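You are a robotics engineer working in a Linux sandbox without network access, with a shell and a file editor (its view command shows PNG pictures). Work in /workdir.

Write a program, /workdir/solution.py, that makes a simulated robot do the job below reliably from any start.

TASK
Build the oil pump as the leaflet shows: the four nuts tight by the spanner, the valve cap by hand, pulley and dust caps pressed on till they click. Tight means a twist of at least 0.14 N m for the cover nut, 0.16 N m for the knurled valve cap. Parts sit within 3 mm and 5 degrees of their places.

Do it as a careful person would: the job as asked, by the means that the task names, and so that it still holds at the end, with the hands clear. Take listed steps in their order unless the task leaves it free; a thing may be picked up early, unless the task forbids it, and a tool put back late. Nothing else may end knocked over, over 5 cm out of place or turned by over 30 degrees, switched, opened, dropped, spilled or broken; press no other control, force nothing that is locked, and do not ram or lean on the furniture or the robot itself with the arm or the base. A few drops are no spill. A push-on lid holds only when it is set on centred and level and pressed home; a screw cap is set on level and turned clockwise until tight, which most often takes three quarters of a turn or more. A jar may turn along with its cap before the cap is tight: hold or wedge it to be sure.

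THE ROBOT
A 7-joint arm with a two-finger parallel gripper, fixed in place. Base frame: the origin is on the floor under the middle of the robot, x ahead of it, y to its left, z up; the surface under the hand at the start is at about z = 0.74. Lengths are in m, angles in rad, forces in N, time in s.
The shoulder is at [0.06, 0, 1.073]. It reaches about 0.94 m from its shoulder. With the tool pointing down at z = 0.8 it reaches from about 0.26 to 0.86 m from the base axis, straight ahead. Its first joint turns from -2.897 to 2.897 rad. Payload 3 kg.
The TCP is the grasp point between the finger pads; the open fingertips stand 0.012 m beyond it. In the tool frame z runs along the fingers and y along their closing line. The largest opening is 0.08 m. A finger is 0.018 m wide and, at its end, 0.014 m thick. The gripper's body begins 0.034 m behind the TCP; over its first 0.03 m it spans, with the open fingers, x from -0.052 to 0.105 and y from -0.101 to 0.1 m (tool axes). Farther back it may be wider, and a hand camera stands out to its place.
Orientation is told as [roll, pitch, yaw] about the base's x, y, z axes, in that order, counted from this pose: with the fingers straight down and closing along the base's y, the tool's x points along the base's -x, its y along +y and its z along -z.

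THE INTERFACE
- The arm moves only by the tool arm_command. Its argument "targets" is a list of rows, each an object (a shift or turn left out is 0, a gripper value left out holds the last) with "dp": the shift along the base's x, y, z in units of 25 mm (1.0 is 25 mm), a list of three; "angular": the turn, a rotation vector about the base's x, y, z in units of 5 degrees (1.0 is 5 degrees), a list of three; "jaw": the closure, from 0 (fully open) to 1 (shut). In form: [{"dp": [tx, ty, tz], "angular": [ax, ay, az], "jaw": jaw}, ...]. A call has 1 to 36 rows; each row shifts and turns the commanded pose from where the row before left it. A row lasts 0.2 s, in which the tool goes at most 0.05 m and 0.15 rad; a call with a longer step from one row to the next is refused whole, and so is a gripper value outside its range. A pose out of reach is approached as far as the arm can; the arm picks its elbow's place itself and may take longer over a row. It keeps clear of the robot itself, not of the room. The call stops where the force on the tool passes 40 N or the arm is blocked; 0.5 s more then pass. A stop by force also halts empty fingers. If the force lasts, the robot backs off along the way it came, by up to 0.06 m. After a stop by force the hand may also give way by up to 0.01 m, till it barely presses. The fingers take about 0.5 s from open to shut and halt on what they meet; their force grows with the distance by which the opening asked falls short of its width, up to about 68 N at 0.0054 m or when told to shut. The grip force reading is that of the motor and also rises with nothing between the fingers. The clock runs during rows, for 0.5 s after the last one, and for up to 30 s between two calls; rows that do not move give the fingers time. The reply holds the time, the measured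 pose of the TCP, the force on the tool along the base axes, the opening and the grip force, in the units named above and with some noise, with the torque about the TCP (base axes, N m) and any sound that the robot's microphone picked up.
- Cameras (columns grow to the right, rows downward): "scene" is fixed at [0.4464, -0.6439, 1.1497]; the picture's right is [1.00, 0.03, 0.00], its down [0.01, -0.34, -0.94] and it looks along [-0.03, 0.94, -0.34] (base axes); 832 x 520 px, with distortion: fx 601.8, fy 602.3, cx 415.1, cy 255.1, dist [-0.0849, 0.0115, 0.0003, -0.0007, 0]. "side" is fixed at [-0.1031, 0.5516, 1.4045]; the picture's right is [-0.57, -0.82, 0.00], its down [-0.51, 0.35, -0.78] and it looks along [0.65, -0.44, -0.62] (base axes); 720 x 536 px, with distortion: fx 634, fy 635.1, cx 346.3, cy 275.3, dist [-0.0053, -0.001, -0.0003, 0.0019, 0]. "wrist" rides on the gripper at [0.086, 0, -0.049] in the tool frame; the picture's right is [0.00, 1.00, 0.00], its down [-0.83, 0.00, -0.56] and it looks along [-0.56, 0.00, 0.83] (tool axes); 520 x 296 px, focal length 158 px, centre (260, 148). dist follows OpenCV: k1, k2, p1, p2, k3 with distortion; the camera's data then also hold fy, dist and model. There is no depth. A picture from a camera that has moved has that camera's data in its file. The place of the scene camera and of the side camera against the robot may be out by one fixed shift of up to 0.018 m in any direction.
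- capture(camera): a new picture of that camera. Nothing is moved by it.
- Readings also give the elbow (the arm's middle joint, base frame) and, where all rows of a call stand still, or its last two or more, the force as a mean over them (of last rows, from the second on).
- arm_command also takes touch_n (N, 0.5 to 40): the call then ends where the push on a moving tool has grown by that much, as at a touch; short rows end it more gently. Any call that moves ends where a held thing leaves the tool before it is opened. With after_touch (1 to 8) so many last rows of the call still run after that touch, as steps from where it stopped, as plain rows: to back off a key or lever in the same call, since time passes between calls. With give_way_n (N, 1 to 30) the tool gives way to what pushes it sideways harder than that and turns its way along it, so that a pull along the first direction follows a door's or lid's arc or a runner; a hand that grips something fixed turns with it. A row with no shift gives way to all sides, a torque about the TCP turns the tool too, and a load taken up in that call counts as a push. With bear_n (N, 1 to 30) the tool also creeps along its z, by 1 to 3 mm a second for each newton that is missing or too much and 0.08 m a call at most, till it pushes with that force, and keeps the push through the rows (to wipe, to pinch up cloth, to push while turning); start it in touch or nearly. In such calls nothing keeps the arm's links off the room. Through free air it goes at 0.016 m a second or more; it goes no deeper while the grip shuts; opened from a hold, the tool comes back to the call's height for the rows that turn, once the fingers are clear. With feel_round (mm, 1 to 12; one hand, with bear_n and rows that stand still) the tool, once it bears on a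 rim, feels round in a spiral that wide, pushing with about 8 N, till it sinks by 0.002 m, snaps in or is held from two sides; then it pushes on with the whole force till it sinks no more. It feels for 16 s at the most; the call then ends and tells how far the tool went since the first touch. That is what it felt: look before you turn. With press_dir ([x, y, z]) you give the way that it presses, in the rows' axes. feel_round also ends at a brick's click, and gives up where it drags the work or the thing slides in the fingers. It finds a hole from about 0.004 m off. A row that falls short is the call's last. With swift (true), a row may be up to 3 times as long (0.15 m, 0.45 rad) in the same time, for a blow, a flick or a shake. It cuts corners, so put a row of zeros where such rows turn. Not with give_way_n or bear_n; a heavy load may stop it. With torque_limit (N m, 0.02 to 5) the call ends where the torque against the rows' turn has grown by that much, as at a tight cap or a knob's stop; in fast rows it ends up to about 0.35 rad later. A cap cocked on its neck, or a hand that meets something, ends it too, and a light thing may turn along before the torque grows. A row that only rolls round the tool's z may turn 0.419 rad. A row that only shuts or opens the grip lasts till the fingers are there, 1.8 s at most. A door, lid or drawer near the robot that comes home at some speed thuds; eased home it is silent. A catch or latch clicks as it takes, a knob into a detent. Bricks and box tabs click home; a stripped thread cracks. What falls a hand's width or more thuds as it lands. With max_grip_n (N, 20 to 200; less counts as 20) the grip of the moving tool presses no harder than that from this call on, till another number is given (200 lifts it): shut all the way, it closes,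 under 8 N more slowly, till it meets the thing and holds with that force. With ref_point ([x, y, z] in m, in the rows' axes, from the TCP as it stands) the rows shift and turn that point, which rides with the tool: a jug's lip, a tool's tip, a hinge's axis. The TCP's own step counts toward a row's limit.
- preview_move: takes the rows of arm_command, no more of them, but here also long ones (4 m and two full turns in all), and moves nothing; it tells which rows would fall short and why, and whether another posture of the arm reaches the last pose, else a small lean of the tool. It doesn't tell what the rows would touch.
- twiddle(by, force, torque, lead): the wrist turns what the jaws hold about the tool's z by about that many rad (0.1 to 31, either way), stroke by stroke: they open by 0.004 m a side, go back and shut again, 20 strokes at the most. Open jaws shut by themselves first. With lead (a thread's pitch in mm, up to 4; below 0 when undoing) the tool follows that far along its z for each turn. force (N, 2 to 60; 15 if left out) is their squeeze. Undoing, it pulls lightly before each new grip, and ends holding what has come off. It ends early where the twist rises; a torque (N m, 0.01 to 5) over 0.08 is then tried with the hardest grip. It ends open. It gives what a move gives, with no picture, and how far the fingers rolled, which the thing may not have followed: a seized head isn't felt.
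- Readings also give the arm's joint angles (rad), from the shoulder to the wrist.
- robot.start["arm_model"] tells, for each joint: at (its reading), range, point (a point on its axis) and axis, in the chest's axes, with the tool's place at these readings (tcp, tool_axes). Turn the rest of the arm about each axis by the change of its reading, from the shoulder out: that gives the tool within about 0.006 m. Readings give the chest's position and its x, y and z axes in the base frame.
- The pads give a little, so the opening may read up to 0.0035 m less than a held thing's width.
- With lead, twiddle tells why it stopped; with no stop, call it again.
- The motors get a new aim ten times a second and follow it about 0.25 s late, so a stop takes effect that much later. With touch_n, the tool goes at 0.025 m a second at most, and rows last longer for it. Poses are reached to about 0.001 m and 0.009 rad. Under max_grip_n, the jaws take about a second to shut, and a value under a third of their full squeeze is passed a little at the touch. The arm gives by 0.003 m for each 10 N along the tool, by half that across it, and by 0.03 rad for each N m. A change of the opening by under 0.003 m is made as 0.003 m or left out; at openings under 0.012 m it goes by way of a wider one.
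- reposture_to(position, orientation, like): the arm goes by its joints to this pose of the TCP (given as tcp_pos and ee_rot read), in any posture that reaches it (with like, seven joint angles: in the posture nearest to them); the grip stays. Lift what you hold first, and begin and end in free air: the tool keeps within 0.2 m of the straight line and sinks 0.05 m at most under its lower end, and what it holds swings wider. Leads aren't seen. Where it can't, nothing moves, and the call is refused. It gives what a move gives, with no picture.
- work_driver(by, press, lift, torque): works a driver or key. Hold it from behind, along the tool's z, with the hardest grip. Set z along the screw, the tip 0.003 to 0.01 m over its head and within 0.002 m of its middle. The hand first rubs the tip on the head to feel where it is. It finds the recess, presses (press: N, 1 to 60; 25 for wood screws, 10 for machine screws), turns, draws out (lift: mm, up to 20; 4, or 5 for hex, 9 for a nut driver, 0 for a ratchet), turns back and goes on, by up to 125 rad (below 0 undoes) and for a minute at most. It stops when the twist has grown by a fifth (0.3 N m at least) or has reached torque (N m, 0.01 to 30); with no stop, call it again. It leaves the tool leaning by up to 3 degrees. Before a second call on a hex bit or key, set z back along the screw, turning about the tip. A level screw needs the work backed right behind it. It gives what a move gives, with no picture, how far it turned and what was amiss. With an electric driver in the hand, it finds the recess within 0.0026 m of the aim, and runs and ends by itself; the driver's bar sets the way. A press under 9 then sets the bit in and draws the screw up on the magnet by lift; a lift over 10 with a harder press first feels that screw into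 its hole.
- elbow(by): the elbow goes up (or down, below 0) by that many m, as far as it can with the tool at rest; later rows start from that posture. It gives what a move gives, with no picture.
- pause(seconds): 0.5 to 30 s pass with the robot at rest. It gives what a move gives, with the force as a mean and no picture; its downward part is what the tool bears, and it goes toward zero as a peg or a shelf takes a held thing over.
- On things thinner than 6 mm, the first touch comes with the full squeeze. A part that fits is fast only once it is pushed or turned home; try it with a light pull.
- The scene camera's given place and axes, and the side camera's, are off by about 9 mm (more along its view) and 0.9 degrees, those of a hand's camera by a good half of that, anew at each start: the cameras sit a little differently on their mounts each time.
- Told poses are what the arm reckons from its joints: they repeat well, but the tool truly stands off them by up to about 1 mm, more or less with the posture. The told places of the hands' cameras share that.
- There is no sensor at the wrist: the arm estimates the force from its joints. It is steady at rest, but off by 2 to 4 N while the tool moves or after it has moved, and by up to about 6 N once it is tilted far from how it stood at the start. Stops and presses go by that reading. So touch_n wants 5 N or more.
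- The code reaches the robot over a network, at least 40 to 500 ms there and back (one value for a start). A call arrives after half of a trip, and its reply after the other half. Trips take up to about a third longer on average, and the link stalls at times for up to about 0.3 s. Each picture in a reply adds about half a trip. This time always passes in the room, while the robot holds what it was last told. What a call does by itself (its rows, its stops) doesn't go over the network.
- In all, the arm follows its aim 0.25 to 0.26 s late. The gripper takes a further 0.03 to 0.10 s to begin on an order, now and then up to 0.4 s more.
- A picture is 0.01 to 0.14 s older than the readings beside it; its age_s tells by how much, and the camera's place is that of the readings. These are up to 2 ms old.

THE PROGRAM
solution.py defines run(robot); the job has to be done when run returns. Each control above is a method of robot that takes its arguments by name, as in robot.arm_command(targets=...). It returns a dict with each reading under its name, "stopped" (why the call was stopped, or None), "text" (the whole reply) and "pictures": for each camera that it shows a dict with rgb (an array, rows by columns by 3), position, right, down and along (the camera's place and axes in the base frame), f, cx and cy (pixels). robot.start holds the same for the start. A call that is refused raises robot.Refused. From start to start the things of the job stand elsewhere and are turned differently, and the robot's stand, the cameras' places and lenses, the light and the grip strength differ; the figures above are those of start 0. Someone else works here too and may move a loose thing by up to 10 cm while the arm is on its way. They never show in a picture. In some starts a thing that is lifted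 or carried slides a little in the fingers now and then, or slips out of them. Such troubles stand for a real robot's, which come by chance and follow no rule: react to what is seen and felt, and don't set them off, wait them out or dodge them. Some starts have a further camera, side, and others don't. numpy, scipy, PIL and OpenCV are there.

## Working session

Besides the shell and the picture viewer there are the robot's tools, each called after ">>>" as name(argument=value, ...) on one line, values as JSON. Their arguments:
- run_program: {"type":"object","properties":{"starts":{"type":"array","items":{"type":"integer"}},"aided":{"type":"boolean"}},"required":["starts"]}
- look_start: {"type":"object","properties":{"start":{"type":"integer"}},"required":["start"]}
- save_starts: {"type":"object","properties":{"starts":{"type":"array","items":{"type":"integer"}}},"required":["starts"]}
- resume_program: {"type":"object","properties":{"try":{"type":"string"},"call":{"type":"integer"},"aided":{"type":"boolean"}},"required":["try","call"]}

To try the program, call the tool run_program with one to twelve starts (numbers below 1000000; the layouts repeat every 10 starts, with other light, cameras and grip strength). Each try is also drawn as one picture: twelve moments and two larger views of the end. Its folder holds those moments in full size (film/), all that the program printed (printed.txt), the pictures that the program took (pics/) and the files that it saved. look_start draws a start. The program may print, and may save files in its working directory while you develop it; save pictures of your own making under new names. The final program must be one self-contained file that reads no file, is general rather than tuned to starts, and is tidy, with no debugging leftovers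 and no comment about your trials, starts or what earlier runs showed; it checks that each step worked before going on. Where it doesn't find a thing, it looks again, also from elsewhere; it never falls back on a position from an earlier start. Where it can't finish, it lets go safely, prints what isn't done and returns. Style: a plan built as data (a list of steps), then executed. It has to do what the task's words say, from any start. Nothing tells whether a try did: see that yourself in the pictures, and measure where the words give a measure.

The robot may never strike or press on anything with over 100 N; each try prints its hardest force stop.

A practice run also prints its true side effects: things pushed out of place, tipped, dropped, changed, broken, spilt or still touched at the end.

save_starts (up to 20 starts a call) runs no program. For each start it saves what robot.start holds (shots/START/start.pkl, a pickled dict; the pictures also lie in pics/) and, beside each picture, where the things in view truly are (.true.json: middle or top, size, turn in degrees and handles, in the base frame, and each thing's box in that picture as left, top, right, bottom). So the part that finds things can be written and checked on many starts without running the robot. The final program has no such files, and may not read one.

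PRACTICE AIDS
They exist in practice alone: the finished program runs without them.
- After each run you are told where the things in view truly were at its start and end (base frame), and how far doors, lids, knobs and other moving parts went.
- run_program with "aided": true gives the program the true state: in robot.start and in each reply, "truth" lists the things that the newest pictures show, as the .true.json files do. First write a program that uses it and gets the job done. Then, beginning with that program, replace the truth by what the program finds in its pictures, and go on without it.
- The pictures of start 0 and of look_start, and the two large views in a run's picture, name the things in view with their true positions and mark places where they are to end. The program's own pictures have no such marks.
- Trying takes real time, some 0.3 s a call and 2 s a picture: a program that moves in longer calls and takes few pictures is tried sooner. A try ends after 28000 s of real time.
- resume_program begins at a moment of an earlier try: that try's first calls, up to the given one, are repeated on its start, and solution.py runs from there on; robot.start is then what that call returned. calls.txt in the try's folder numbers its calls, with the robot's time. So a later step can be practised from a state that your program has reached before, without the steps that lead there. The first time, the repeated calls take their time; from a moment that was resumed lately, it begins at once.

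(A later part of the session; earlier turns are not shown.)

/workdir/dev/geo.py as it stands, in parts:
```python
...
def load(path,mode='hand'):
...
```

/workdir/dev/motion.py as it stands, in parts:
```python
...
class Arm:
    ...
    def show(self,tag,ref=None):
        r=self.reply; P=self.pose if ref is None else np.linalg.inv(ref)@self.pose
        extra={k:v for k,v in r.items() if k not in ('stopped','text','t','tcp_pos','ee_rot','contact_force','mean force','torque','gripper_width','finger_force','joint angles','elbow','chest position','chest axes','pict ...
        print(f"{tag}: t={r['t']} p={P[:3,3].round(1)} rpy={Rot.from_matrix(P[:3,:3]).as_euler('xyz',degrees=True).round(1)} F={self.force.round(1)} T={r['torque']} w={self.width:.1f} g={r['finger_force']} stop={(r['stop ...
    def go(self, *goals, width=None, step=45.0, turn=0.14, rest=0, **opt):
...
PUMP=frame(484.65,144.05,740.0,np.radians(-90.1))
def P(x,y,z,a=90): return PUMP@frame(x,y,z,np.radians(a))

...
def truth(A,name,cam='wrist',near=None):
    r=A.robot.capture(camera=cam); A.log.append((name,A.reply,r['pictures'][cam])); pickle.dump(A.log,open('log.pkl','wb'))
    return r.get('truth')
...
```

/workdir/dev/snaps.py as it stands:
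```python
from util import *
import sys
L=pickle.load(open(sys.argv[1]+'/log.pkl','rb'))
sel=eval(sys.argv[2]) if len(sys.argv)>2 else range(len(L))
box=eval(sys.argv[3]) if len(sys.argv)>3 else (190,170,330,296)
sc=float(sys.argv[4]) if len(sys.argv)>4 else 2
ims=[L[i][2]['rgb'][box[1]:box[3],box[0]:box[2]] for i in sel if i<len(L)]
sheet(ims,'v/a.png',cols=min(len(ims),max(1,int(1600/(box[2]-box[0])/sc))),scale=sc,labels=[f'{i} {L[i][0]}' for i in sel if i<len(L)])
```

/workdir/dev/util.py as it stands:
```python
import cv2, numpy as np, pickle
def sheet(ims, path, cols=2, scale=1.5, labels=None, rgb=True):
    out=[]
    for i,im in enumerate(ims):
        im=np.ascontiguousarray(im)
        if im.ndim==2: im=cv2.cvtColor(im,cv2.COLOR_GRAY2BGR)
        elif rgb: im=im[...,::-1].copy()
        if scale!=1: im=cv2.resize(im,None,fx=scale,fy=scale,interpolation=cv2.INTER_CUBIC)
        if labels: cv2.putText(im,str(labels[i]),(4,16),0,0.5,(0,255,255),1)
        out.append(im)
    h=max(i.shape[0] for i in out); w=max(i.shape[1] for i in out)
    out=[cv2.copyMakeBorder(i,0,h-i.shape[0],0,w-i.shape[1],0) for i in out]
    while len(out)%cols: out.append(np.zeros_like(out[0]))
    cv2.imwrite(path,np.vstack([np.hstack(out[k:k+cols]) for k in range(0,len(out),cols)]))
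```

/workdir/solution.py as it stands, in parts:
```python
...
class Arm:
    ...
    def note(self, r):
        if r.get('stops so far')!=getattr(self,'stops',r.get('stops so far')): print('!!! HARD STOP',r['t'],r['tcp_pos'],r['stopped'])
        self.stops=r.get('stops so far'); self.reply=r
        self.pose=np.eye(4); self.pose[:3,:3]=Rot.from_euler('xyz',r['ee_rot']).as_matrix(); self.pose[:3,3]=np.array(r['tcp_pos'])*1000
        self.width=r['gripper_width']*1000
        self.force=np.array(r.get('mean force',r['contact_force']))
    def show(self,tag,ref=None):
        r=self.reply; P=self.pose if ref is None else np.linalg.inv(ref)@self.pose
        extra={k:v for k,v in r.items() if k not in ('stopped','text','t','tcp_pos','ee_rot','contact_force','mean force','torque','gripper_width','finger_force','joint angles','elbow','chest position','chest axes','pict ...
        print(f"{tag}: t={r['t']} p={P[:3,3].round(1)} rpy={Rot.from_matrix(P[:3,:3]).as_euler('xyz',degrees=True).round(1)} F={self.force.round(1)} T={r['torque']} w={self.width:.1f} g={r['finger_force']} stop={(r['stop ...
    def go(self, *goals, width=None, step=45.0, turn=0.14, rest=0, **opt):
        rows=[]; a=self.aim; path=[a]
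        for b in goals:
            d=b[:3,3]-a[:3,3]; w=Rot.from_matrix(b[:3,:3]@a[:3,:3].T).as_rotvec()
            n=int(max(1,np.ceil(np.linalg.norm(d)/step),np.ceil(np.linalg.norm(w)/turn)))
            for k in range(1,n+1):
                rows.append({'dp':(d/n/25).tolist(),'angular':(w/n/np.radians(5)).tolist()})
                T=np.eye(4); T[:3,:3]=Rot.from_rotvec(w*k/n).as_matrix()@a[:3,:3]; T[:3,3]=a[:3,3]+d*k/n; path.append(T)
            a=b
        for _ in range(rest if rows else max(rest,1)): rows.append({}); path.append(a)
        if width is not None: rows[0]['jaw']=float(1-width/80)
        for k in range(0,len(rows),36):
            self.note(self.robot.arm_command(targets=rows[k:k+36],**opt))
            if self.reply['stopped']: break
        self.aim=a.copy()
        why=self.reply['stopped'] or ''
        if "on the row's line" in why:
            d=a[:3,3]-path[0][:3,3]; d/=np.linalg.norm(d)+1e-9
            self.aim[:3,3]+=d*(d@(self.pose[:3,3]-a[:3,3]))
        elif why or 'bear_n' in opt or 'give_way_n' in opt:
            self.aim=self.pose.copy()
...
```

```bash
cd /workdir && cat >> dev/motion.py <<'EOF'
def thing(A,name,near):
    L=[t for t in truth(A,name) if name in t['name']]
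    if not L: return None
    t=min(L,key=lambda t:np.linalg.norm(np.array(t['centre'][:2])*1000-near[:2]))
    c=np.linalg.inv(PUMP)@np.r_[np.array(t['centre'])*1000,1]
    return (t['name'],c[:3].round(1).tolist(),round((t['yaw']+90.1+180)%360-180),t['tilt'],t['foot_top_z'])
EOF
cat > dev/exp.py <<'EOF'
def run(robot):
    A=Arm(robot)
    c=P(42,19,0)[:3,3]
    print(thing(A,'nut',c))
    A.go(A.aim,max_grip_n=20,width=0)
    yaw=90
    for s in range(7):
        for i in range(2):
            z=A.pose[2,3]-740
            A.go(P(42,19,z,yaw),P(42,19,z,yaw-60),P(42,19,z,yaw-120),bear_n=4,turn=0.3,torque_limit=0.3); yaw-=120
            A.show('turn',PUMP); print('    ',thing(A,'nut',c))
        z=A.pose[2,3]-740
        A.go(width=22,rest=2); 
        A.go(P(42,19,z+6,yaw)); 
        A.go(P(42,19,z+6,yaw+120),P(42,19,z+6,yaw+240),turn=0.4); yaw+=240
        A.go(P(42,19,max(z,95),yaw),rest=1)
        A.go(width=0,max_grip_n=20); A.show('regrip',PUMP)
EOF
cat dev/motion.py dev/exp.py > solution.py
```

```text
(no output)
```

>>> resume_program(try="010_start0", call=190, aided=true)

```text
start 0: the program ran to its end; ended at 397 s after 65 calls; force stops 0; side effects: pump nut is still touched; picture: runs/013_start0/film.png
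truly, at the start (base frame, m): bronze bush middle [0.61, 0.187, 0.749], turned 179.0 degrees; dowel pin middle [0.356, -0.103, 0.765], turned -85.0 degrees; bronze bush middle [0.646, 0.154, 0.749], turned -109.0 degrees; dowel pin middle [0.361, -0.155, 0.765], turned -85.0 degrees; shaft seal middle [0.582, -0.002, 0.745], turned -87.0 degrees; gear chamber middle [0.353, 0.446, 0.764], turned -96.0 degrees; copper gasket middle [0.452, 0.436, 0.767], turned -96.0 degrees; pump cover middle [0.557, 0.426, 0.764], turned -96.0 degrees; long-shaft gear middle [0.404, 0.104, 0.779], turned -151.0 degrees; short-shaft gear middle [0.325, 0.126, 0.763], turned 132.0 degrees; valve piston middle [0.359, 0.238, 0.748], turned -173.0 degrees; valve spring middle [0.51, -0.141, 0.765], turned -85.0 degrees; cover nut middle [0.406, -0.099, 0.759], turned -85.0 degrees; cover nut middle [0.411, -0.15, 0.759], turned -85.0 degrees; cover nut middle [0.462, 0.058, 0.755], turned 43.0 degrees; cover nut middle [0.46, -0.146, 0.759], turned -85.0 degrees
truly, at the end (base frame, m): dowel pin middle [0.485, 0.186, 0.789], turned -71.0 degrees; shaft seal middle [0.582, -0.002, 0.745], turned -87.0 degrees; gear chamber middle [0.485, 0.145, 0.79], turned -90.0 degrees; copper gasket middle [0.485, 0.145, 0.801], turned -90.0 degrees; pump cover middle [0.484, 0.145, 0.812], turned -90.0 degrees; long-shaft gear middle [0.485, 0.16, 0.806], turned -149.0 degrees; short-shaft gear middle [0.485, 0.13, 0.79], turned -137.0 degrees; valve piston middle [0.359, 0.238, 0.748], turned -173.0 degrees; valve spring middle [0.51, -0.141, 0.765], turned -85.0 degrees; cover nut middle [0.406, -0.098, 0.759], turned -85.0 degrees; cover nut middle [0.504, 0.102, 0.826], turned 67.0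 degrees; cover nut middle [0.462, 0.058, 0.755], turned 43.0 degrees; cover nut middle [0.461, -0.145, 0.759], turned -85.0 degrees; knurled valve cap middle [0.561, -0.141, 0.762], turned -85.0 degrees; drive pulley middle [0.491, 0.322, 0.762], turned -96.0 degrees; dust cap middle [0.646, 0.01, 0.747], turned 29.0 degrees
00e-01  1.000e-01 -1.735e+02] F=[-1.3 -8.4  4. ] T=[-0.02, -0.23, 0.07] w=12.6 g=19.5 stop= 
     ('cover nut', [42.0, 19.4, 85.0], -23, 0, [0.82, 0.831])
turn: t=341.6 p=[41.3 20.5 95.9] rpy=[  0.5  -0.1 -53.2] F=[ 3.8 -7.4  1.2] T=[-0.17, -0.22, 0.07] w=12.6 g=19.7 stop= {'out of reach, approached as far as the arm can': 'row 8 (row 8: joint 3, 7 at its end (1 is at the shoulder); short by 0.0 m and 0.122 rad)'}
     ('cover nut', [42.0, 19.4, 86.0], 97, 0, [0.82, 0.831])
regrip: t=351.4 p=[41.9 19.3 96.1] rpy=[  0.4  -0.1 -53.3] F=[ 4.4 -5.1  0. ] T=[-0.18, -0.03, 0.12] w=12.6 g=20.4 stop= 
turn: t=353.9 p=[42.1 19.2 95.6] rpy=[  -0.2   -0.2 -173.2] F=[ 4.5 -6.9  2.3] T=[-0.16, -0.28, 0.07] w=12.6 g=20.4 stop= 
     ('cover nut', [42.0, 19.4, 85.0], -23, 0, [0.82, 0.831])
turn: t=356.7 p=[42.  19.1 95.8] rpy=[  0.9  -0.1 -52.4] F=[  7.3 -10.1   1. ] T=[-0.16, -0.25, -0.05] w=12.6 g=20.5 stop= {'out of reach, approached as far as the arm can': 'row 8 (row 8: joint 3, 7 at its end (1 is at the shoulder); short by 0.0 m and 0.105 rad)'}
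     ('cover nut', [42.0, 19.4, 86.0], 97, 0, [0.82, 0.831])
regrip: t=366.8 p=[42. 19. 96.] rpy=[  0.3   0.  -54.1] F=[ 6.4 -8.5 -0. ] T=[0.01, -0.11, 0.02] w=12.6 g=13.5 stop= 
turn: t=369.3 p=[40.9 19.1 95.3] rpy=[  -0.7   -0.2 -173.9] F=[ 9.8 -7.6  1.1] T=[-0.04, -0.2, 0.0] w=12.9 g=13.7 stop= 
     ('cover nut', [42.0, 19.4, 85.0], -24, 0, [0.82, 0.831])
turn: t=371.8 p=[42.6 18.  95.2] rpy=[  1.2  -0.1 -52.6] F=[  5.4 -14.7   2.5] T=[0.03, -0.31, 0.02] w=12.9 g=13.8 stop= {'out of reach, approached as far as the arm can': 'row 8 (row 8: joint 3, 7 at its end (1 is at the shoulder); short by 0.0 m and 0.105 rad)'}
     ('cover nut', [42.0, 19.4, 86.0], 97, 0, [0.82, 0.831])
regrip: t=382.0 p=[41.5 19.6 95.9] rpy=[  0.2   0.2 -54. ] F=[ 6.7 -8.8  0. ] T=[-0.21, -0.24, 0.05] w=12.6 g=13.2 stop= 
turn: t=384.4 p=[40.4 18.9 94.9] rpy=[  -0.3    0.  -174. ] F=[ 6.2 -7.7  2.2] T=[-0.13, -0.34, 0.08] w=12.9 g=13.5 stop= 
     ('cover nut', [42.0, 19.4, 85.0], -24, 0, [0.82, 0.831])
turn: t=387.3 p=[43.2 17.8 94.9] rpy=[  0.5  -0.1 -53.1] F=[  2.8 -12.6   4.3] T=[-0.04, -0.13, 0.02] w=12.9 g=13.4 stop= {'out of reach, approached as far as the arm can': 'row 8 (row 8: joint 3, 7 at its end (1 is at the shoulder); short by 0.0 m and 0.122 rad)'}
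     ('cover nut', [42.0, 19.4, 86.0], 97, 0, [0.82, 0.831])
regrip: t=397.3 p=[40.7 21.2 96.2] rpy=[  0.3  -0.1 -53.2] F=[  6.5 -10.    1.1] T=[-0.19, -0.21, 0.08] w=12.9 g=12.3 stop=
```

```bash
cd /workdir && head -14 runs/013_start0/printed.txt | cut -c1-330; python3 - <<'EOF'
import pickle,numpy as np
np.set_printoptions(precision=4,suppress=True)
s=pickle.load(open('shots/0/start.pkl','rb'))
for k,v in s.items():
    if k not in('pictures','text'): print(k,v)
for n in range(20):
    s=pickle.load(open(f'shots/{n}/start.pkl','rb'))
    print(n,s['tcp_pos'],s['ee_rot'],s['joint angles'],s['chest position'],s['chest axes'][0],list(s['pictures']))
EOF
```

```text
('cover nut', [42.0, 19.4, 87.0], 0, 0, [0.821, 0.832])
turn: t=298.8 p=[41.6 19.2 95.1] rpy=[ -0.2   0.3 -29.8] F=[-0.1  3.5  1.1] T=[0.01, -0.15, 0.22] w=12.6 g=23.9 stop= 
     ('cover nut', [42.0, 19.4, 86.0], -120, 0, [0.821, 0.832])
turn: t=300.5 p=[41.7 19.3 95. ] rpy=[ -0.1   0.1 -65.4] F=[2.1 3.  2.1] T=[0.0, -0.24, 0.24] w=12.6 g=23.3 stop= {'out of reach, approached as far as the arm can': 'row 4 (row 4: joint 7 at its end (1 is at the shoulder); short by 0.0 m and 0.175 rad)'}
     ('cover nut', [42.0, 19.4, 86.0], -155, 0, [0.82, 0.831])
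regrip: t=308.2 p=[42.7 19.2 88.1] rpy=[  0.2   0.  173.8] F=[-2.4 -0.2  1.3] T=[0.3, -0.25, 0.1] w=12.9 g=13.9 stop= 
turn: t=310.6 p=[43.6 14.5 87.6] rpy=[-1.000e-01  6.000e-01  1.073e+02] F=[-6.7 -1.2  2.8] T=[-0.04, -0.24, -0.04] w=12.9 g=14.1 stop= in row 7: the torque grew by the amount asked 
     ('cover nut', [42.0, 19.4, 86.0], 137, 0, [0.82, 0.831])
turn: t=311.7 p=[43.8 13.8 87.3] rpy=[ -0.3   1.1 106.9] F=[-3.5  0.9 -0.1] T=[-0.26, -0.22, 0.05] w=12.9 g=14.4 stop= in row 2: the torque grew by the amount asked 
     ('cover nut', [42.0, 19.4, 86.0], 136, 0, [0.82, 0.831])
regrip: t=321.2 p=[42.1 19.1 96.7] rpy=[  0.6  -0.8 -52.4] F=[-0.8 -0.4  1.6] T=[-0.06, -0.22, -0.07] w=14.5 g=12.3 stop= 
turn: t=324.4 p=[42.  19.2 96.2] rpy=[   0.6   -1.  -172.3] F=[-1.9 -3.4  3.7] T=[-0.08, -0.28, -0.12] w=14.5 g=12.2 stop= 
     ('cover nut', [42.0, 19.4, 85.0], 4, 0, [0.82, 0.831])
turn: t=326.9 p=[42.6 18.3 95.5] rpy=[  0.3  -0.3 -52.9] F=[-0.6 -6.1  0.5] T=[-0.04, -0.03, -0.03] w=12.6 g=20.2 stop= {'out of reach, approached as far as the arm can': 'row 8 (row 8: joint 3, 7 at its end (1 is at the shoulder); short by 0.0 m and 0.122 rad)'}
stopped None
t 0.0
tcp_pos [0.4386, -0.2026, 1.0999]
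ee_rot [0.0, 0.0, 0.0]
contact_force [0.0, 0.0, 0.0]
torque [0.0, 0.0, 0.0]
gripper_width 0.08
finger_force 0.0
joint angles [-0.176, -0.398, -0.286, 2.393, -0.12, 1.134, -0.391]
elbow [0.007, -0.014, 1.395]
chest position [-0.0002, 0.0001, 1.0731]
chest axes [[1.0, 0.0, 0.0], [0.0, 1.0, 0.0], [0.0, 0.0, 1.0]]
arm_model {'at': [-0.17628, -0.39724, -0.28693, 2.39267, -0.12113, 1.13446, -0.39095], 'range': [[-2.86234, 2.86234], [-1.72788, 1.72788], [-2.86234, 2.86234], [0.10472, 3.03687], [-2.86234, 2.86234], [-0.57596, 3.12414], [-3.64774, 2.07694]], 'point': [[0.06, 0.0, 0.0], [0.06, 0.0, 0.0], [-0.0603, 0.0214, 0.2914], [0.0074, -0.0143, 0.322], [0.3574, -0.1693, 0.2338], [0.3574, -0.1693, 0.2338], [0.4387, -0.2028, 0.1268]], 'axis': [[0.0, 0.0, 1.0], [0.1754, 0.9845, 0.0], [-0.3808, 0.0678, 0.9222], [0.4252, 0.8984, 0.1095], [0.8379, -0.345, -0.4228], [0.3808, 0.9247, 0.0], [-0.0002, 0.0001, -1.0]], 'slides': [False, False, False, False, False, False, False], 'tcp': [0.4387, -0.2027, 0.0268], 'tool_axes': [[-1.0, -0.0003, 0.0002], [-0.0003, 1.0, 0.0001], [-0.0002, 0.0001, -1.0]]}
0 [0.4386, -0.2026, 1.0999] [0.0, 0.0, 0.0] [-0.176, -0.398, -0.286, 2.393, -0.12, 1.134, -0.391] [-0.0002, 0.0001, 1.0731] [1.0, 0.0, 0.0] ['scene', 'wrist', 'side']
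1 [0.4223, 0.2383, 1.0807] [0.0, 0.0, 0.002] [0.569, -0.351, 0.012, 2.417, 0.005, 1.075, 0.576] [0.0001, -0.0001, 1.0731] [1.0, 0.0004, 0.0] ['scene', 'wrist', 'side']
2 [0.4996, -0.1371, 1.0879] [0.004, -0.002, 0.0] [-0.031, -0.284, -0.257, 2.327, -0.075, 1.093, -0.243] [0.0001, -0.0, 1.0731] [1.0, 0.0, 0.0] ['scene', 'wrist', 'side']
3 [0.2266, 0.3162, 1.022] [0.0, 0.0, 0.0] [1.072, -0.536, 0.016, 2.731, 0.01, 0.946, 1.079] [-0.0002, -0.0001, 1.073] [1.0, 0.0, 0.0] ['scene', 'wrist', 'side']
4 [0.472, 0.2993, 1.1145] [0.0, -0.002, 0.0] [0.611, -0.147, 0.017, 2.124, 0.002, 1.162, 0.627] [0.0002, 0.0002, 1.0732] [1.0, -0.0002, 0.0] ['scene', 'wrist', 'side']
5 [0.1597, 0.3899, 1.0692] [0.0, 0.0, 0.0] [1.295, -0.442, 0.024, 2.527, 0.012, 1.054, 1.312] [-0.0001, 0.0, 1.0727] [1.0, -0.0002, 0.0] ['scene', 'wrist', 'side']
6 [0.1603, 0.3943, 1.0985] [0.0, 0.0, 0.0] [1.304, -0.452, 0.016, 2.461, 0.007, 1.134, 1.316] [-0.0001, -0.0, 1.073] [1.0, 0.0, 0.0] ['scene', 'wrist', 'side']
7 [0.1076, 0.3807, 1.0869] [0.0, -0.003, 0.004] [1.34, -0.524, 0.098, 2.546, 0.051, 1.117, 1.4] [0.0, 0.0001, 1.0731] [1.0, 0.0, 0.0] ['scene', 'wrist', 'side']
8 [0.4598, 0.1988, 1.1038] [-0.004, 0.0, 0.0] [0.45, -0.33, 0.012, 2.337, 0.002, 1.134, 0.459] [-0.0002, 0.0001, 1.073] [1.0, -0.0002, 0.0] ['scene', 'wrist', 'side']
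9 [0.4246, 0.0886, 1.091] [0.0, 0.0, 0.0] [0.22, -0.553, 0.017, 2.56, 0.01, 1.134, 0.23] [-0.0001, -0.0001, 1.073] [1.0, 0.0, 0.0] ['scene', 'wrist', 'side']
10 [0.4762, 0.0943, 1.0235] [0.0, 0.0, 0.0] [0.222, -0.305, 0.002, 2.531, 0.0, 0.915, 0.223] [-0.0, -0.0, 1.0729] [1.0, 0.0, 0.0] ['scene', 'wrist', 'side']
11 [0.4272, -0.3443, 1.0139] [0.0, 0.0, 0.0] [-0.714, -0.063, -0.04, 2.299, -0.002, 0.904, -0.752] [-0.0, 0.0001, 1.073] [1.0, 0.0, 0.0] ['scene', 'wrist', 'side']
12 [0.3973, -0.0915, 1.0774] [0.0, 0.0, 0.0] [-0.25, -0.632, -0.014, 2.651, -0.009, 1.122, -0.258] [-0.0, 0.0, 1.0729] [1.0, 0.0, 0.0] ['scene', 'wrist', 'side']
13 [0.468, 0.1289, 1.0567] [0.0, 0.0, 0.0] [0.297, -0.346, 0.009, 2.477, 0.003, 1.009, 0.304] [-0.0, -0.0002, 1.0731] [1.0, 0.0, 0.0] ['scene', 'wrist', 'side']
14 [0.3887, 0.403, 1.0392] [0.0, 0.0, -0.002] [0.878, -0.047, 0.009, 2.211, 0.0, 0.977, 0.887] [-0.0, 0.0, 1.0728] [1.0, -0.0002, 0.0] ['scene', 'wrist', 'side']
15 [0.3778, 0.2617, 1.0557] [0.001, -0.002, 0.0] [0.679, -0.396, 0.009, 2.525, 0.005, 1.009, 0.686] [-0.0002, 0.0, 1.0732] [1.0, -0.0002, 0.0] ['scene', 'wrist', 'side']
16 [0.4824, 0.2738, 1.1161] [-0.002, 0.002, 0.002] [0.569, -0.162, 0.007, 2.136, 0.0, 1.169, 0.574] [0.0, -0.0, 1.0729] [1.0, -0.0002, 0.0] ['scene', 'wrist', 'side']
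17 [0.409, 0.2598, 1.0914] [0.0, 0.002, 0.0] [0.621, -0.354, 0.017, 2.393, 0.007, 1.103, 0.635] [0.0, 0.0001, 1.073] [1.0, 0.0, 0.0] ['scene', 'wrist', 'side']
18 [0.4907, 0.2133, 1.0641] [0.0, 0.0, 0.0] [0.429, -0.19, 0.03, 2.304, 0.007, 1.028, 0.456] [0.0, 0.0, 1.0732] [1.0, -0.0002, 0.0] ['scene', 'wrist', 'side']
19 [0.338, 0.3434, 1.0831] [0.0, 0.0, -0.002] [0.93, -0.328, -0.037, 2.391, -0.014, 1.079, 0.902] [-0.0001, 0.0001, 1.0731] [1.0, 0.0, 0.0] ['scene', 'wrist', 'side']
```

```bash
cd /workdir && cat > dev/motion.py <<'EOF'
import numpy as np, pickle
from scipy.spatial.transform import Rotation as Rot
rad=np.radians
def frame(x=0.0, y=0.0, z=0.0, yaw=0.0):
    c, s = np.cos(yaw), np.sin(yaw)
    return np.array([[c, -s, 0, x], [s, c, 0, y], [0, 0, 1, z], [0, 0, 0, 1.0]])
def carry(T,P): return np.asarray(P,float)@T[:3,:3].T+T[:3,3]
def wrap(a,period=2*np.pi): return (a+period/2)%period-period/2
def yaw_of(T): return np.arctan2(T[1,0]-T[0,1],T[0,0]+T[1,1])
def bearing(T): return np.arctan2(T[1,3],T[0,3]-60)
def wrist(T): return wrap(yaw_of(T)-bearing(T)-np.pi/4)
def lean_of(T): return Rot.from_matrix((frame(yaw=-yaw_of(T))@T)[:3,:3]).as_rotvec()
def between(a,b,step,turn):
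    dyaw=wrist(b)-wrist(a)+wrap(bearing(b)-bearing(a)); la,lb=lean_of(a),lean_of(b); d=b[:3,3]-a[:3,3]
    n=int(max(1,np.ceil(np.linalg.norm(d)/step),np.ceil(np.hypot(dyaw,np.linalg.norm(lb-la))/turn)))
    out=[]
    for k in np.arange(1,n+1)/n:
        T=frame(*(a[:3,3]+d*k),yaw_of(a)+dyaw*k); T[:3,:3]=T[:3,:3]@Rot.from_rotvec(la+(lb-la)*k).as_matrix(); out.append(T)
    return out
class Arm:
    def __init__(self, robot):
        self.robot=robot; self.note(robot.start); self.aim=self.pose.copy(); self.log=[]
    def note(self, r):
        if r.get('stops so far')!=getattr(self,'stops',r.get('stops so far')): print('!!! HARD STOP',r['t'],r['tcp_pos'],r['stopped'])
        self.stops=r.get('stops so far'); self.reply=r
        self.pose=np.eye(4); self.pose[:3,:3]=Rot.from_euler('xyz',r['ee_rot']).as_matrix(); self.pose[:3,3]=np.array(r['tcp_pos'])*1000
        self.width=r['gripper_width']*1000
        self.force=np.array(r.get('mean force',r['contact_force']))
    def show(self,tag,ref=None,q=False):
        r=self.reply; P=self.pose if ref is None else np.linalg.inv(ref)@self.pose
        extra={k[:14]:v for k,v in r.items() if k not in ('stopped','text','t','tcp_pos','ee_rot','contact_force','mean force','torque','gripper_width','finger_force','joint angles','elbow','chest position','chest axes','pictures','truth','arm_model',"joints allow a turn about the tool's z of")}
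        f=lambda v,n=1:' '.join(f'{x:.{n}f}' for x in v)
        print(f"{tag}: t={r['t']:.0f} p={f(P[:3,3])} rpy={f(Rot.from_matrix(P[:3,:3]).as_euler('xyz',degrees=True))} F={f(self.force)} T={f(r['torque'],2)} w={self.width:.1f} g={r['finger_force']:.0f} {(r['stopped'] or '')[:120].replace('the force on the tool changed by as much as was asked','touch').split('; the comm')[0]} { {k:v for k,v in extra.items() if not k.startswith('stop')} or ''}",f(r['joint angles'],2) if q else '')
    def go(self, *goals, width=None, step=45.0, turn=0.14, rest=0, **opt):
        path=[self.aim]
        for b in goals: path+=between(path[-1],b,step,turn)
        path+=[path[-1]]*(rest if goals else max(rest,1))
        rows=[{'dp':((b[:3,3]-a[:3,3])/25).tolist(),'angular':(Rot.from_matrix(b[:3,:3]@a[:3,:3].T).as_rotvec()/rad(5)).tolist()} for a,b in zip(path,path[1:])]
        if width is not None: rows[0]['jaw']=float(1-width/80)
        for k in range(0,len(rows),36):
            self.note(self.robot.arm_command(targets=rows[k:k+36],**opt))
            short=any(k.startswith('out of reach') for k in self.reply)
            if self.reply['stopped'] or short: break
        a=path[-1]; self.aim=a.copy()
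        why=self.reply['stopped'] or ''
        if "on the row's line" in why:
            d=a[:3,3]-path[0][:3,3]; d/=np.linalg.norm(d)+1e-9
            self.aim[:3,3]+=d*(d@(self.pose[:3,3]-a[:3,3]))
        elif why or short or 'bear_n' in opt or 'give_way_n' in opt:
            self.aim=self.pose.copy()
        if short: self.show('!!! SHORT')
    def settle(self,T,tol=0.3):
        for i in range(4):
            e=T[:3,3]-self.pose[:3,3]; w=Rot.from_matrix(T[:3,:3]@self.pose[:3,:3].T).as_rotvec()
            if np.linalg.norm(e[:2])<tol and np.linalg.norm(w)<0.006: break
            self.aim[:3,3]-=0.5*e; self.aim[:3,:3]=Rot.from_rotvec(-0.5*w).as_matrix()@self.aim[:3,:3]
            V=T.copy(); V[2,3]+=6
            self.go(V,T,rest=1)
    def shifted(self,x=0,y=0,z=0):
        T=self.aim.copy(); T[:3,3]+=(x,y,z); return T
    def at(self,z):
        T=self.aim.copy(); T[2,3]=z; return T
    def straighten(self,T):
        b=bearing(T)
        self.note(self.robot.reposture_to(position=(T[:3,3]/1000).tolist(),orientation=Rot.from_matrix(T[:3,:3]).as_euler('xyz').tolist(),like=[b,0.0,0.0,2.2,0.0,0.7,-wrist(T)-np.pi/4]))
        self.aim=T.copy()
    def travel(self,T,z=900,**k):
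        U=T.copy(); U[2,3]=z
        self.go(self.at(z),U,**k)
        if abs(self.reply['joint angles'][2])>0.4: self.straighten(U); self.show('  reposture',q=True)
        self.go(T)
    def snap(self,tag,cam='wrist'):
        r=self.robot.capture(camera=cam)
        self.log.append((tag,self.reply,r['pictures'][cam]))
        pickle.dump(self.log,open('log.pkl','wb')); return r.get('truth')
    def call(self,name,**k):
        self.note(getattr(self.robot,name)(**k)); self.aim=self.pose.copy()
PUMP=frame(484.65,144.05,740.0,np.radians(-90.1))
def P(x,y,z,a=90): return PUMP@frame(x,y,z,np.radians(a))
def pick(A,x,y,z,yaw,w,grip=200,up=30):
    A.travel(frame(x,y,z+40,np.radians(yaw)),width=w)
    A.go(A.at(z),step=20,rest=1); A.settle(frame(x,y,z,np.radians(yaw)))
    A.go(width=0,max_grip_n=grip); A.show('gripped')
    A.go(A.at(z+up),step=20); A.snap('held')
def lower(A,T,n=6,step=3):
    for i in range(4):
        A.go(T,step=step,touch_n=n); A.show('lower',PUMP)
        if not A.reply['stopped'] or A.pose[2,3]<T[2,3]+2.5: return
        z=A.pose[2,3]
        A.go(rest=3,bear_n=8,feel_round=2); A.show('felt',PUMP)
        if A.pose[2,3]<T[2,3]+2.5 or A.pose[2,3]>z-1: return
        T=A.at(T[2,3])
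def thing(A,name,near=None):
    near=A.pose[:3,3] if near is None else near
    L=[t for t in A.snap(name) if name in t['name']]
    if not L: return None
    t=min(L,key=lambda t:np.linalg.norm(np.array(t['centre'][:2])*1000-near[:2]))
    c=np.linalg.inv(PUMP)@np.r_[np.array(t['centre'])*1000,1]
    return (t['name'],c[:3].round(1).tolist(),round((t['yaw']+90.1+180)%360-180),t['tilt'],[round(v*1000-740) for v in t['foot_top_z']])
EOF
cat > dev/exp.py <<'EOF'
def run(robot):
    A=Arm(robot)
    A.go(A.at(900)); A.straighten(A.aim); A.show('rep',PUMP,q=True)
    a0=225
    A.travel(P(42,19,102,a0)); A.settle(P(42,19,102,a0)); A.show('above',PUMP,q=True)
    A.go(A.at(740+92),step=1,touch_n=5); A.show('touch',PUMP); print(thing(A,'nut'))
    z=A.pose[2,3]-740
    for s in range(13):
        A.go(P(42,19,z,a0),P(42,19,z-0.6,a0-180),turn=0.4,torque_limit=0.3); z-=0.625
        A.show('turn',PUMP,q=s%4==0); print('    ',s,thing(A,'nut'))
        if A.reply['stopped']: break
        z=max(z,93.5)
        A.go(width=20,rest=2)
        A.go(P(42,19,z,a0),turn=0.4)
        A.go(width=0,max_grip_n=20)
        if s%4==0: A.show('regrip',PUMP,q=True)
EOF
cat dev/motion.py dev/exp.py > solution.py
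```

```text
(no output)
```

>>> resume_program(try="010_start0", call=190, aided=true)

```text
start 0: the program ran to its end; ended at 404 s after 70 calls; force stops 2, the hardest at 52 N; side effects: pump nut is still touched; picture: runs/014_start0/film.png
truly, at the start (base frame, m): bronze bush middle [0.61, 0.187, 0.749], turned 179.0 degrees; dowel pin middle [0.356, -0.103, 0.765], turned -85.0 degrees; bronze bush middle [0.646, 0.154, 0.749], turned -109.0 degrees; dowel pin middle [0.361, -0.155, 0.765], turned -85.0 degrees; shaft seal middle [0.582, -0.002, 0.745], turned -87.0 degrees; gear chamber middle [0.353, 0.446, 0.764], turned -96.0 degrees; copper gasket middle [0.452, 0.436, 0.767], turned -96.0 degrees; pump cover middle [0.557, 0.426, 0.764], turned -96.0 degrees; long-shaft gear middle [0.404, 0.104, 0.779], turned -151.0 degrees; short-shaft gear middle [0.325, 0.126, 0.763], turned 132.0 degrees; valve piston middle [0.359, 0.238, 0.748], turned -173.0 degrees; valve spring middle [0.51, -0.141, 0.765], turned -85.0 degrees; cover nut middle [0.406, -0.099, 0.759], turned -85.0 degrees; cover nut middle [0.411, -0.15, 0.759], turned -85.0 degrees; cover nut middle [0.462, 0.058, 0.755], turned 43.0 degrees; cover nut middle [0.46, -0.146, 0.759], turned -85.0 degrees
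truly, at the end (base frame, m): shaft seal middle [0.582, -0.002, 0.745], turned -87.0 degrees; gear chamber middle [0.485, 0.145, 0.79], turned -90.0 degrees; copper gasket middle [0.485, 0.145, 0.801], turned -90.0 degrees; pump cover middle [0.485, 0.145, 0.812], turned -90.0 degrees; long-shaft gear middle [0.485, 0.159, 0.806], turned -150.0 degrees; valve piston middle [0.359, 0.238, 0.748], turned -173.0 degrees; valve spring middle [0.51, -0.141, 0.765], turned -85.0 degrees; cover nut middle [0.406, -0.098, 0.759], turned -85.0 degrees; cover nut middle [0.504, 0.102, 0.819], turned -40.0 degrees; cover nut middle [0.462, 0.058, 0.755], turned 43.0 degrees; cover nut middle [0.461, -0.145, 0.759], turned -85.0 degrees; knurled valve cap middle [0.561, -0.141, 0.762], turned -85.0 degrees; drive pulley middle [0.491, 0.322, 0.762], turned -96.0 degrees; dust cap middle [0.646, 0.01, 0.747], turned 29.0 degrees; dust cap middle [0.613, -0.132, 0.761], turned -85.0 degrees; parts board middle [0.487, -0.163, 0.753], turned -85.0 degrees
.15 0.41 0.89
     0 ('cover nut', [42.0, 19.4, 86.0], -104, 0, [80, 91])
regrip: t=317 p=41.8 18.9 101.7 rpy=0.1 0.1 -134.9 F=-0.6 -0.1 -0.7 T=0.06 -0.15 -0.05 w=12.2 g=22   0.13 0.18 0.09 2.55 -0.05 0.41 -2.10
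turn: t=320 p=42.3 19.6 101.2 rpy=0.1 -0.1 44.5 F=2.7 -1.4 2.0 T=-0.06 -0.19 0.10 w=12.2 g=23   
     1 ('cover nut', [42.0, 19.4, 85.0], 75, 0, [80, 91])
turn: t=328 p=42.6 19.7 100.4 rpy=0.0 -0.2 44.2 F=1.1 -1.8 1.1 T=-0.22 -0.32 0.16 w=12.2 g=21   
     2 ('cover nut', [42.0, 19.4, 85.0], -106, 0, [79, 90])
turn: t=335 p=42.3 19.4 99.7 rpy=-0.1 0.1 44.3 F=3.6 -1.1 0.9 T=0.21 -0.31 -0.06 w=12.2 g=20   
     3 ('cover nut', [42.0, 19.4, 84.0], 74, 0, [79, 90])
turn: t=343 p=42.4 19.4 98.9 rpy=0.1 -0.1 44.4 F=3.3 -3.0 0.8 T=-0.09 0.00 0.04 w=12.2 g=21   0.62 0.21 -0.36 2.54 0.19 0.41 0.89
     4 ('cover nut', [42.0, 19.4, 83.0], -105, 0, [78, 89])
regrip: t=348 p=41.4 18.6 98.7 rpy=-0.1 -0.1 -134.8 F=-1.0 0.7 1.4 T=0.03 -0.24 0.03 w=12.2 g=20   0.09 0.20 0.13 2.55 -0.06 0.40 -2.09
turn: t=351 p=42.6 20.0 98.1 rpy=-0.1 -0.1 44.5 F=2.0 -3.2 -0.3 T=-0.04 -0.15 -0.06 w=12.2 g=21   
     5 ('cover nut', [42.0, 19.4, 83.0], 75, 0, [77, 88])
turn: t=359 p=42.5 19.6 97.7 rpy=0.2 0.0 44.4 F=3.4 -0.6 3.0 T=0.11 -0.05 0.04 w=12.2 g=21   
     6 ('cover nut', [42.0, 19.4, 82.0], -105, 0, [77, 88])
turn: t=367 p=42.1 19.4 96.5 rpy=0.1 -0.2 44.4 F=0.9 2.0 0.0 T=-0.08 -0.15 0.08 w=12.2 g=20   
     7 ('cover nut', [42.0, 19.4, 82.0], 74, 0, [76, 87])
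turn: t=374 p=42.4 19.3 95.9 rpy=0.0 0.2 44.1 F=3.2 -1.6 0.4 T=-0.04 -0.27 0.15 w=12.2 g=19   0.59 0.22 -0.33 2.54 0.19 0.40 0.89
     8 ('cover nut', [42.0, 19.4, 81.0], -106, 0, [75, 86])
regrip: t=380 p=41.9 19.0 95.8 rpy=0.2 0.1 -135.0 F=0.1 0.2 1.2 T=0.06 -0.06 0.02 w=12.2 g=20   0.05 0.21 0.16 2.54 -0.09 0.40 -2.06
turn: t=382 p=42.4 19.3 95.1 rpy=0.3 0.1 44.3 F=3.1 -0.1 3.2 T=-0.11 0.04 -0.01 w=12.2 g=20   
     9 ('cover nut', [42.0, 19.4, 80.0], 74, 0, [75, 86])
turn: t=390 p=42.1 19.2 94.2 rpy=0.2 0.0 44.7 F=0.2 -1.1 1.6 T=-0.05 0.04 -0.06 w=12.2 g=20   
     10 ('cover nut', [42.0, 19.4, 80.0], -105, 0, [74, 85])
turn: t=397 p=42.2 19.6 92.9 rpy=0.0 -0.2 44.5 F=3.3 -3.6 0.5 T=0.18 -0.05 -0.03 w=12.4 g=17   
     11 ('cover nut', [42.0, 19.4, 79.0], 75, 0, [74, 85])
turn: t=404 p=41.9 19.2 93.1 rpy=0.0 0.2 -166.0 F=-0.4 -0.5 0.0 T=0.03 -0.06 0.07 w=12.9 g=14 stopped in row 4: the torque grew by the amount asked  0.11 0.21 0.11 2.54 -0.07 0.39 -1.54
     12 ('cover nut', [42.0, 19.4, 79.0], 50, 0, [74, 85])
```

```bash
cd /workdir && head -12 runs/014_start0/printed.txt | cut -c1-330; cat runs/014_start0/calls.txt | sed -n '188,204p'
```

```text
!!! HARD STOP 295.8 [0.5029, 0.1018, 0.8382] stopped in row 2: the force on the tool passed its limit at 52 N (the readings are from after the stop); the commanded pose is now the measured one
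rep: t=301 p=42.0 19.3 98.8 rpy=0.1 -0.1 89.9 F=1.8 3.1 0.7 T=0.05 -0.18 0.13 w=11.7 g=68   0.52 0.20 -0.27 2.55 0.14 0.40 0.13
!!! HARD STOP 301.9 [0.5026, 0.1019, 0.8423] stopped in row 2: the force on the tool passed its limit at 52 N (the readings are from after the stop); the commanded pose is now the measured one
above: t=308 p=42.2 19.1 102.9 rpy=-0.1 0.2 -134.8 F=-0.3 -0.3 4.5 T=0.12 -0.33 0.02 w=11.7 g=68   0.15 0.18 0.07 2.55 -0.04 0.41 -2.10
touch: t=310 p=42.2 19.1 102.9 rpy=-0.1 0.1 -134.8 F=-0.4 0.2 1.6 T=0.08 -0.32 -0.01 w=11.7 g=68 stopped in row 3: touch  
('cover nut', [42.0, 19.4, 87.0], 75, 3, [81, 93])
turn: t=312 p=41.8 19.0 101.9 rpy=0.1 0.1 45.9 F=-1.3 1.0 0.3 T=-0.04 -0.28 0.02 w=11.7 g=68   0.55 0.19 -0.30 2.55 0.15 0.41 0.89
     0 ('cover nut', [42.0, 19.4, 86.0], -104, 0, [80, 91])
regrip: t=317 p=41.8 18.9 101.7 rpy=0.1 0.1 -134.9 F=-0.6 -0.1 -0.7 T=0.06 -0.15 -0.05 w=12.2 g=22   0.13 0.18 0.09 2.55 -0.05 0.41 -2.10
turn: t=320 p=42.3 19.6 101.2 rpy=0.1 -0.1 44.5 F=2.7 -1.4 2.0 T=-0.06 -0.19 0.10 w=12.2 g=23   
     1 ('cover nut', [42.0, 19.4, 85.0], 75, 0, [80, 91])
turn: t=328 p=42.6 19.7 100.4 rpy=0.0 -0.2 44.2 F=1.1 -1.8 1.1 T=-0.22 -0.32 0.16 w=12.2 g=21   
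188 292.6 s arm_command
189 292.8 s capture
190 294.8 s arm_command
191 295.8 s arm_command
192 300.7 s reposture_to
193 301.9 s arm_command
194 305.9 s arm_command
195 307.1 s arm_command
196 308.4 s arm_command
197 309.6 s arm_command
198 309.8 s capture
199 312.4 s arm_command
200 312.5 s capture
201 313.9 s arm_command
202 316.1 s arm_command
203 317.4 s arm_command
204 319.8 s arm_command
```

```bash
cd /workdir
tail -14 runs/014_start0/calls.txt; python3 - <<'EOF'
import pickle
L=pickle.load(open('runs/005_start0/log.pkl','rb'))
for i,(t,r,p) in enumerate(L): print(i,t,r['tcp_pos'],r['ee_rot'][2],end=' | ')
EOF
```

```text
247 385.8 s arm_command
248 387.3 s arm_command
249 389.9 s arm_command
250 390.1 s capture
251 391.2 s arm_command
252 393.5 s arm_command
253 394.9 s arm_command
254 397.4 s arm_command
255 397.5 s capture
256 398.8 s arm_command
257 401.1 s arm_command
258 402.5 s arm_command
259 403.9 s arm_command
260 404.1 s capture
0 jaw0.5 [0.4799, 0.1305, 0.8997] 0.0 | 1 jaw0.75 [0.4799, 0.1305, 0.8997] 0.0 | 2 jaw0.9 [0.4799, 0.1305, 0.8997] 0.0 | 3 jaw1.0 [0.4799, 0.1305, 0.8997] 0.0 | 4 jaw0.0 [0.4799, 0.1305, 0.8997] 0.0 | 5 pump [0.4876, 0.1046, 0.8606] -1.497 | 6 pump [0.5155, 0.1201, 0.8593] -0.703 | 7 pump [0.5246, 0.1453, 0.8599] 0.002 | 8 pump [0.5148, 0.1706, 0.8604] 0.696 | 9 pump [0.4884, 0.1859, 0.8602] 1.501 | 10 pump [0.4576, 0.1748, 0.86] 2.304 | 11 long [0.4252, 0.1252, 0.8503] 0.804 | 12 long [0.434, 0.1046, 0.8504] -0.003 | 13 long [0.4249, 0.0817, 0.8492] -0.802 | 14 short [0.3595, 0.1614, 0.8301] 0.798 | 15 short [0.3237, 0.1752, 0.8296] 1.606 | 16 piston [0.3575, 0.278, 0.8001] 1.602 | 17 piston [0.3872, 0.2666, 0.8003] 0.796 | 18 piston [0.3994, 0.2383, 0.8002] -0.002 | 19 chamber [0.4029, 0.4414, 0.8196] -0.097 | 20 chamber [0.3919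, 0.4778, 0.8209] 0.698 | 21 chamber [0.3561, 0.4959, 0.8196] 1.499 | 22 gasket [0.456, 0.4855, 0.8196] 1.499 | 23 gasket [0.49, 0.4684, 0.8199] 0.703 | 24 gasket [0.5017, 0.4314, 0.8205] -0.098 | 25 cover [0.6072, 0.4202, 0.8196] -0.105 | 26 cover [0.595, 0.4588, 0.8202] 0.703 | 27 cover [0.5607, 0.4759, 0.8203] 1.498 | 28 pulley [0.4979, 0.3842, 0.8099] 1.503 | 29 pulley [0.5258, 0.3715, 0.8096] 0.701 | 30 pulley [0.5346, 0.3408, 0.8103] -0.101 | 31 bush [0.6403, 0.187, 0.7996] -0.002 | 32 seal [0.6214, -0.0031, 0.7908] -0.005 | 33 seal [0.6105, -0.0303, 0.7899] -0.799 | 34 cap [0.5983, -0.1598, 0.7995] -0.602 | 35 cap [0.6047, -0.1364, 0.7999] 0.001 | 36 cap [0.5927, -0.1085, 0.8003] 0.794 | 37 spring [0.531, -0.119, 0.8004] 0.805 | 38 spring [0.5404, -0.1416, 0.7997] -0.002 | 39 nut [0.4605, -0.1499, 0.8148] 0.0 | 40 nut [0.4458, -0.1143, 0.8148] 0.801 | 41 ring [0.4622, -0.2017, 0.8003] 0.803 | 42 ring [0.4802, -0.2445, 0.8001] -0.002 | 43 ring [0.4615, -0.2882, 0.8] -0.801 | 44 mid [0.4938, -0.2872, 0.8397] -1.497 | 45 mid [0.5398, -0.2363, 0.8397] -0.002 | 46 mid [0.4936, -0.1874, 0.84] 1.497 | 47 open [0.6067, -0.1862, 0.7996] 0.799 | 48 open [0.6247, -0.2304, 0.8006] 0.005 | 49 open [0.6067, -0.2725, 0.7997] -0.801 | 
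```

```bash
cd /workdir && python3 - <<'EOF'
import sys; sys.path.insert(0,'dev')
from util import *
L=pickle.load(open('runs/005_start0/log.pkl','rb'))
ims=[L[i][2]['rgb'][0:200,130:390] for i in (41,42,43,45,47,48)]
sheet(ims,'v/a.png',cols=3,scale=2)
EOF
```

```text
(no output)
```

View /workdir/v/a.png

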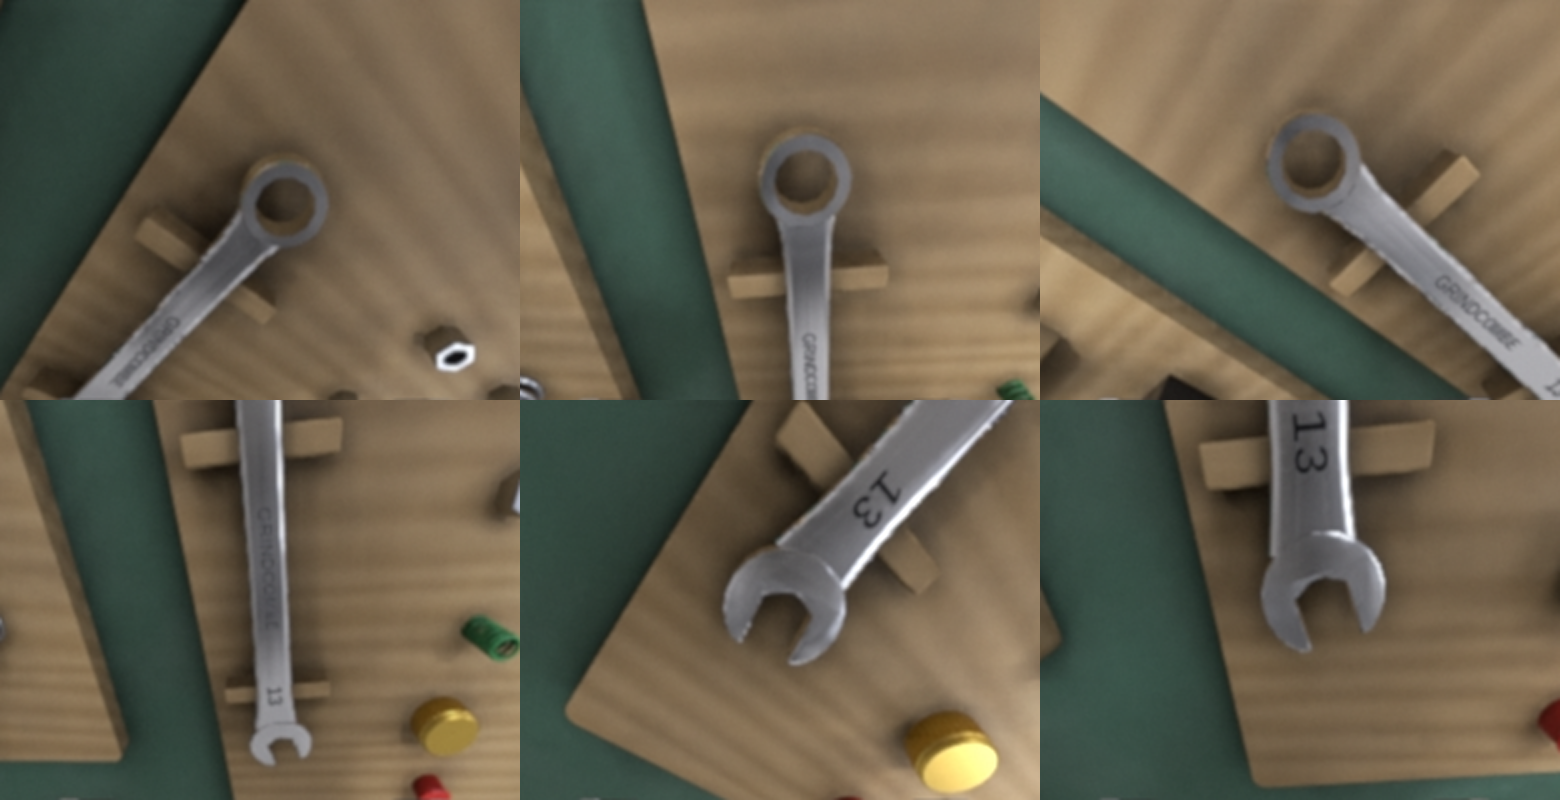

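```bash
cd /workdir && cat > dev/exp.py <<'EOF'
def run(robot):
    A=Arm(robot)
    A.go(width=24,rest=2)
    L=60
    a=rad(5.38)
    pick(A,417.64+L*np.cos(a),-237.65+L*np.sin(a),774,5.38,30)
    S=lambda z,d: P(42,19,z,d)@frame(L,0,0)
    A.travel(S(104,135)); A.settle(S(104,135)); A.show('above',PUMP,q=True); A.snap('above')
    A.go(S(97,135),step=2,rest=1);A.snap('near')
    A.go(S(86,135),step=1,touch_n=5); A.show('touch',PUMP); print(thing(A,'nut'))
    A.snap('side','side'); A.snap('scene','scene')
EOF
cat dev/motion.py dev/exp.py > solution.py
```

```text
(no output)
```

>>> resume_program(try="014_start0", call=254, aided=true)

```text
start 0: the program ran to its end; ended at 424 s after 23 calls; force stops 2, the hardest at 52 N; side effects: pump spanner is still touched; picture: runs/015_start0/film.png
truly, at the start (base frame, m): bronze bush middle [0.61, 0.187, 0.749], turned 179.0 degrees; dowel pin middle [0.356, -0.103, 0.765], turned -85.0 degrees; bronze bush middle [0.646, 0.154, 0.749], turned -109.0 degrees; dowel pin middle [0.361, -0.155, 0.765], turned -85.0 degrees; shaft seal middle [0.582, -0.002, 0.745], turned -87.0 degrees; gear chamber middle [0.353, 0.446, 0.764], turned -96.0 degrees; copper gasket middle [0.452, 0.436, 0.767], turned -96.0 degrees; pump cover middle [0.557, 0.426, 0.764], turned -96.0 degrees; long-shaft gear middle [0.404, 0.104, 0.779], turned -151.0 degrees; short-shaft gear middle [0.325, 0.126, 0.763], turned 132.0 degrees; valve piston middle [0.359, 0.238, 0.748], turned -173.0 degrees; valve spring middle [0.51, -0.141, 0.765], turned -85.0 degrees; cover nut middle [0.406, -0.099, 0.759], turned -85.0 degrees; cover nut middle [0.411, -0.15, 0.759], turned -85.0 degrees; cover nut middle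 [0.462, 0.058, 0.755], turned 43.0 degrees; cover nut middle [0.46, -0.146, 0.759], turned -85.0 degrees
truly, at the end (base frame, m): dowel pin middle [0.485, 0.102, 0.789], turned -80.0 degrees; shaft seal middle [0.582, -0.002, 0.745], turned -87.0 degrees; gear chamber middle [0.485, 0.145, 0.79], turned -90.0 degrees; copper gasket middle [0.485, 0.145, 0.801], turned -90.0 degrees; pump cover middle [0.485, 0.145, 0.812], turned -90.0 degrees; long-shaft gear middle [0.485, 0.159, 0.806], turned -150.0 degrees; valve piston middle [0.359, 0.238, 0.748], turned -173.0 degrees; valve spring middle [0.51, -0.141, 0.765], turned -85.0 degrees; cover nut middle [0.406, -0.098, 0.759], turned -85.0 degrees; cover nut middle [0.504, 0.102, 0.819], turned -15.0 degrees; cover nut middle [0.462, 0.058, 0.755], turned 43.0 degrees; cover nut middle [0.461, -0.145, 0.759], turned -85.0 degrees; knurled valve cap middle [0.561, -0.141, 0.762], turned -85.0 degrees; drive pulley middle [0.491, 0.322, 0.762], turned -96.0 degrees; dust cap middle [0.646, 0.01, 0.747], turned 29.0 degrees; dust cap middle [0.613, -0.132, 0.761], turned -85.0 degrees
  reposture: t=403 p=477.0 -232.2 900.5 rpy=0.3 -0.2 5.3 F=-1.1 -0.1 -0.2 T=0.00 -0.11 -0.12 w=30.4 g=0   -0.36 0.08 -0.15 2.47 0.03 0.59 -0.63
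gripped: t=412 p=477.3 -232.5 774.3 rpy=0.4 0.0 5.3 F=-0.6 0.6 1.2 T=-0.05 -0.21 -0.12 w=12.2 g=68   
above: t=420 p=-0.4 61.2 103.7 rpy=0.3 0.0 134.9 F=-0.8 0.8 -0.2 T=-0.18 -0.16 0.17 w=12.2 g=68   0.07 0.29 0.20 2.37 -0.11 0.49 -0.41
touch: t=424 p=-0.5 61.6 94.1 rpy=0.3 0.3 134.8 F=-1.6 0.0 -0.2 T=-0.11 -0.30 0.18 w=12.2 g=68 stopped in row 6: touch  
('cover nut', [42.0, 19.4, 79.0], 75, 0, [74, 85])
```

```bash
cd /workdir && python3 dev/snaps.py runs/015_start0 "range(4)" "(160,30,360,230)" 2; tail -3 runs/015_start0/calls.txt
```

```text
275 423.8 s capture
276 424.0 s capture
277 424.2 s capture
```

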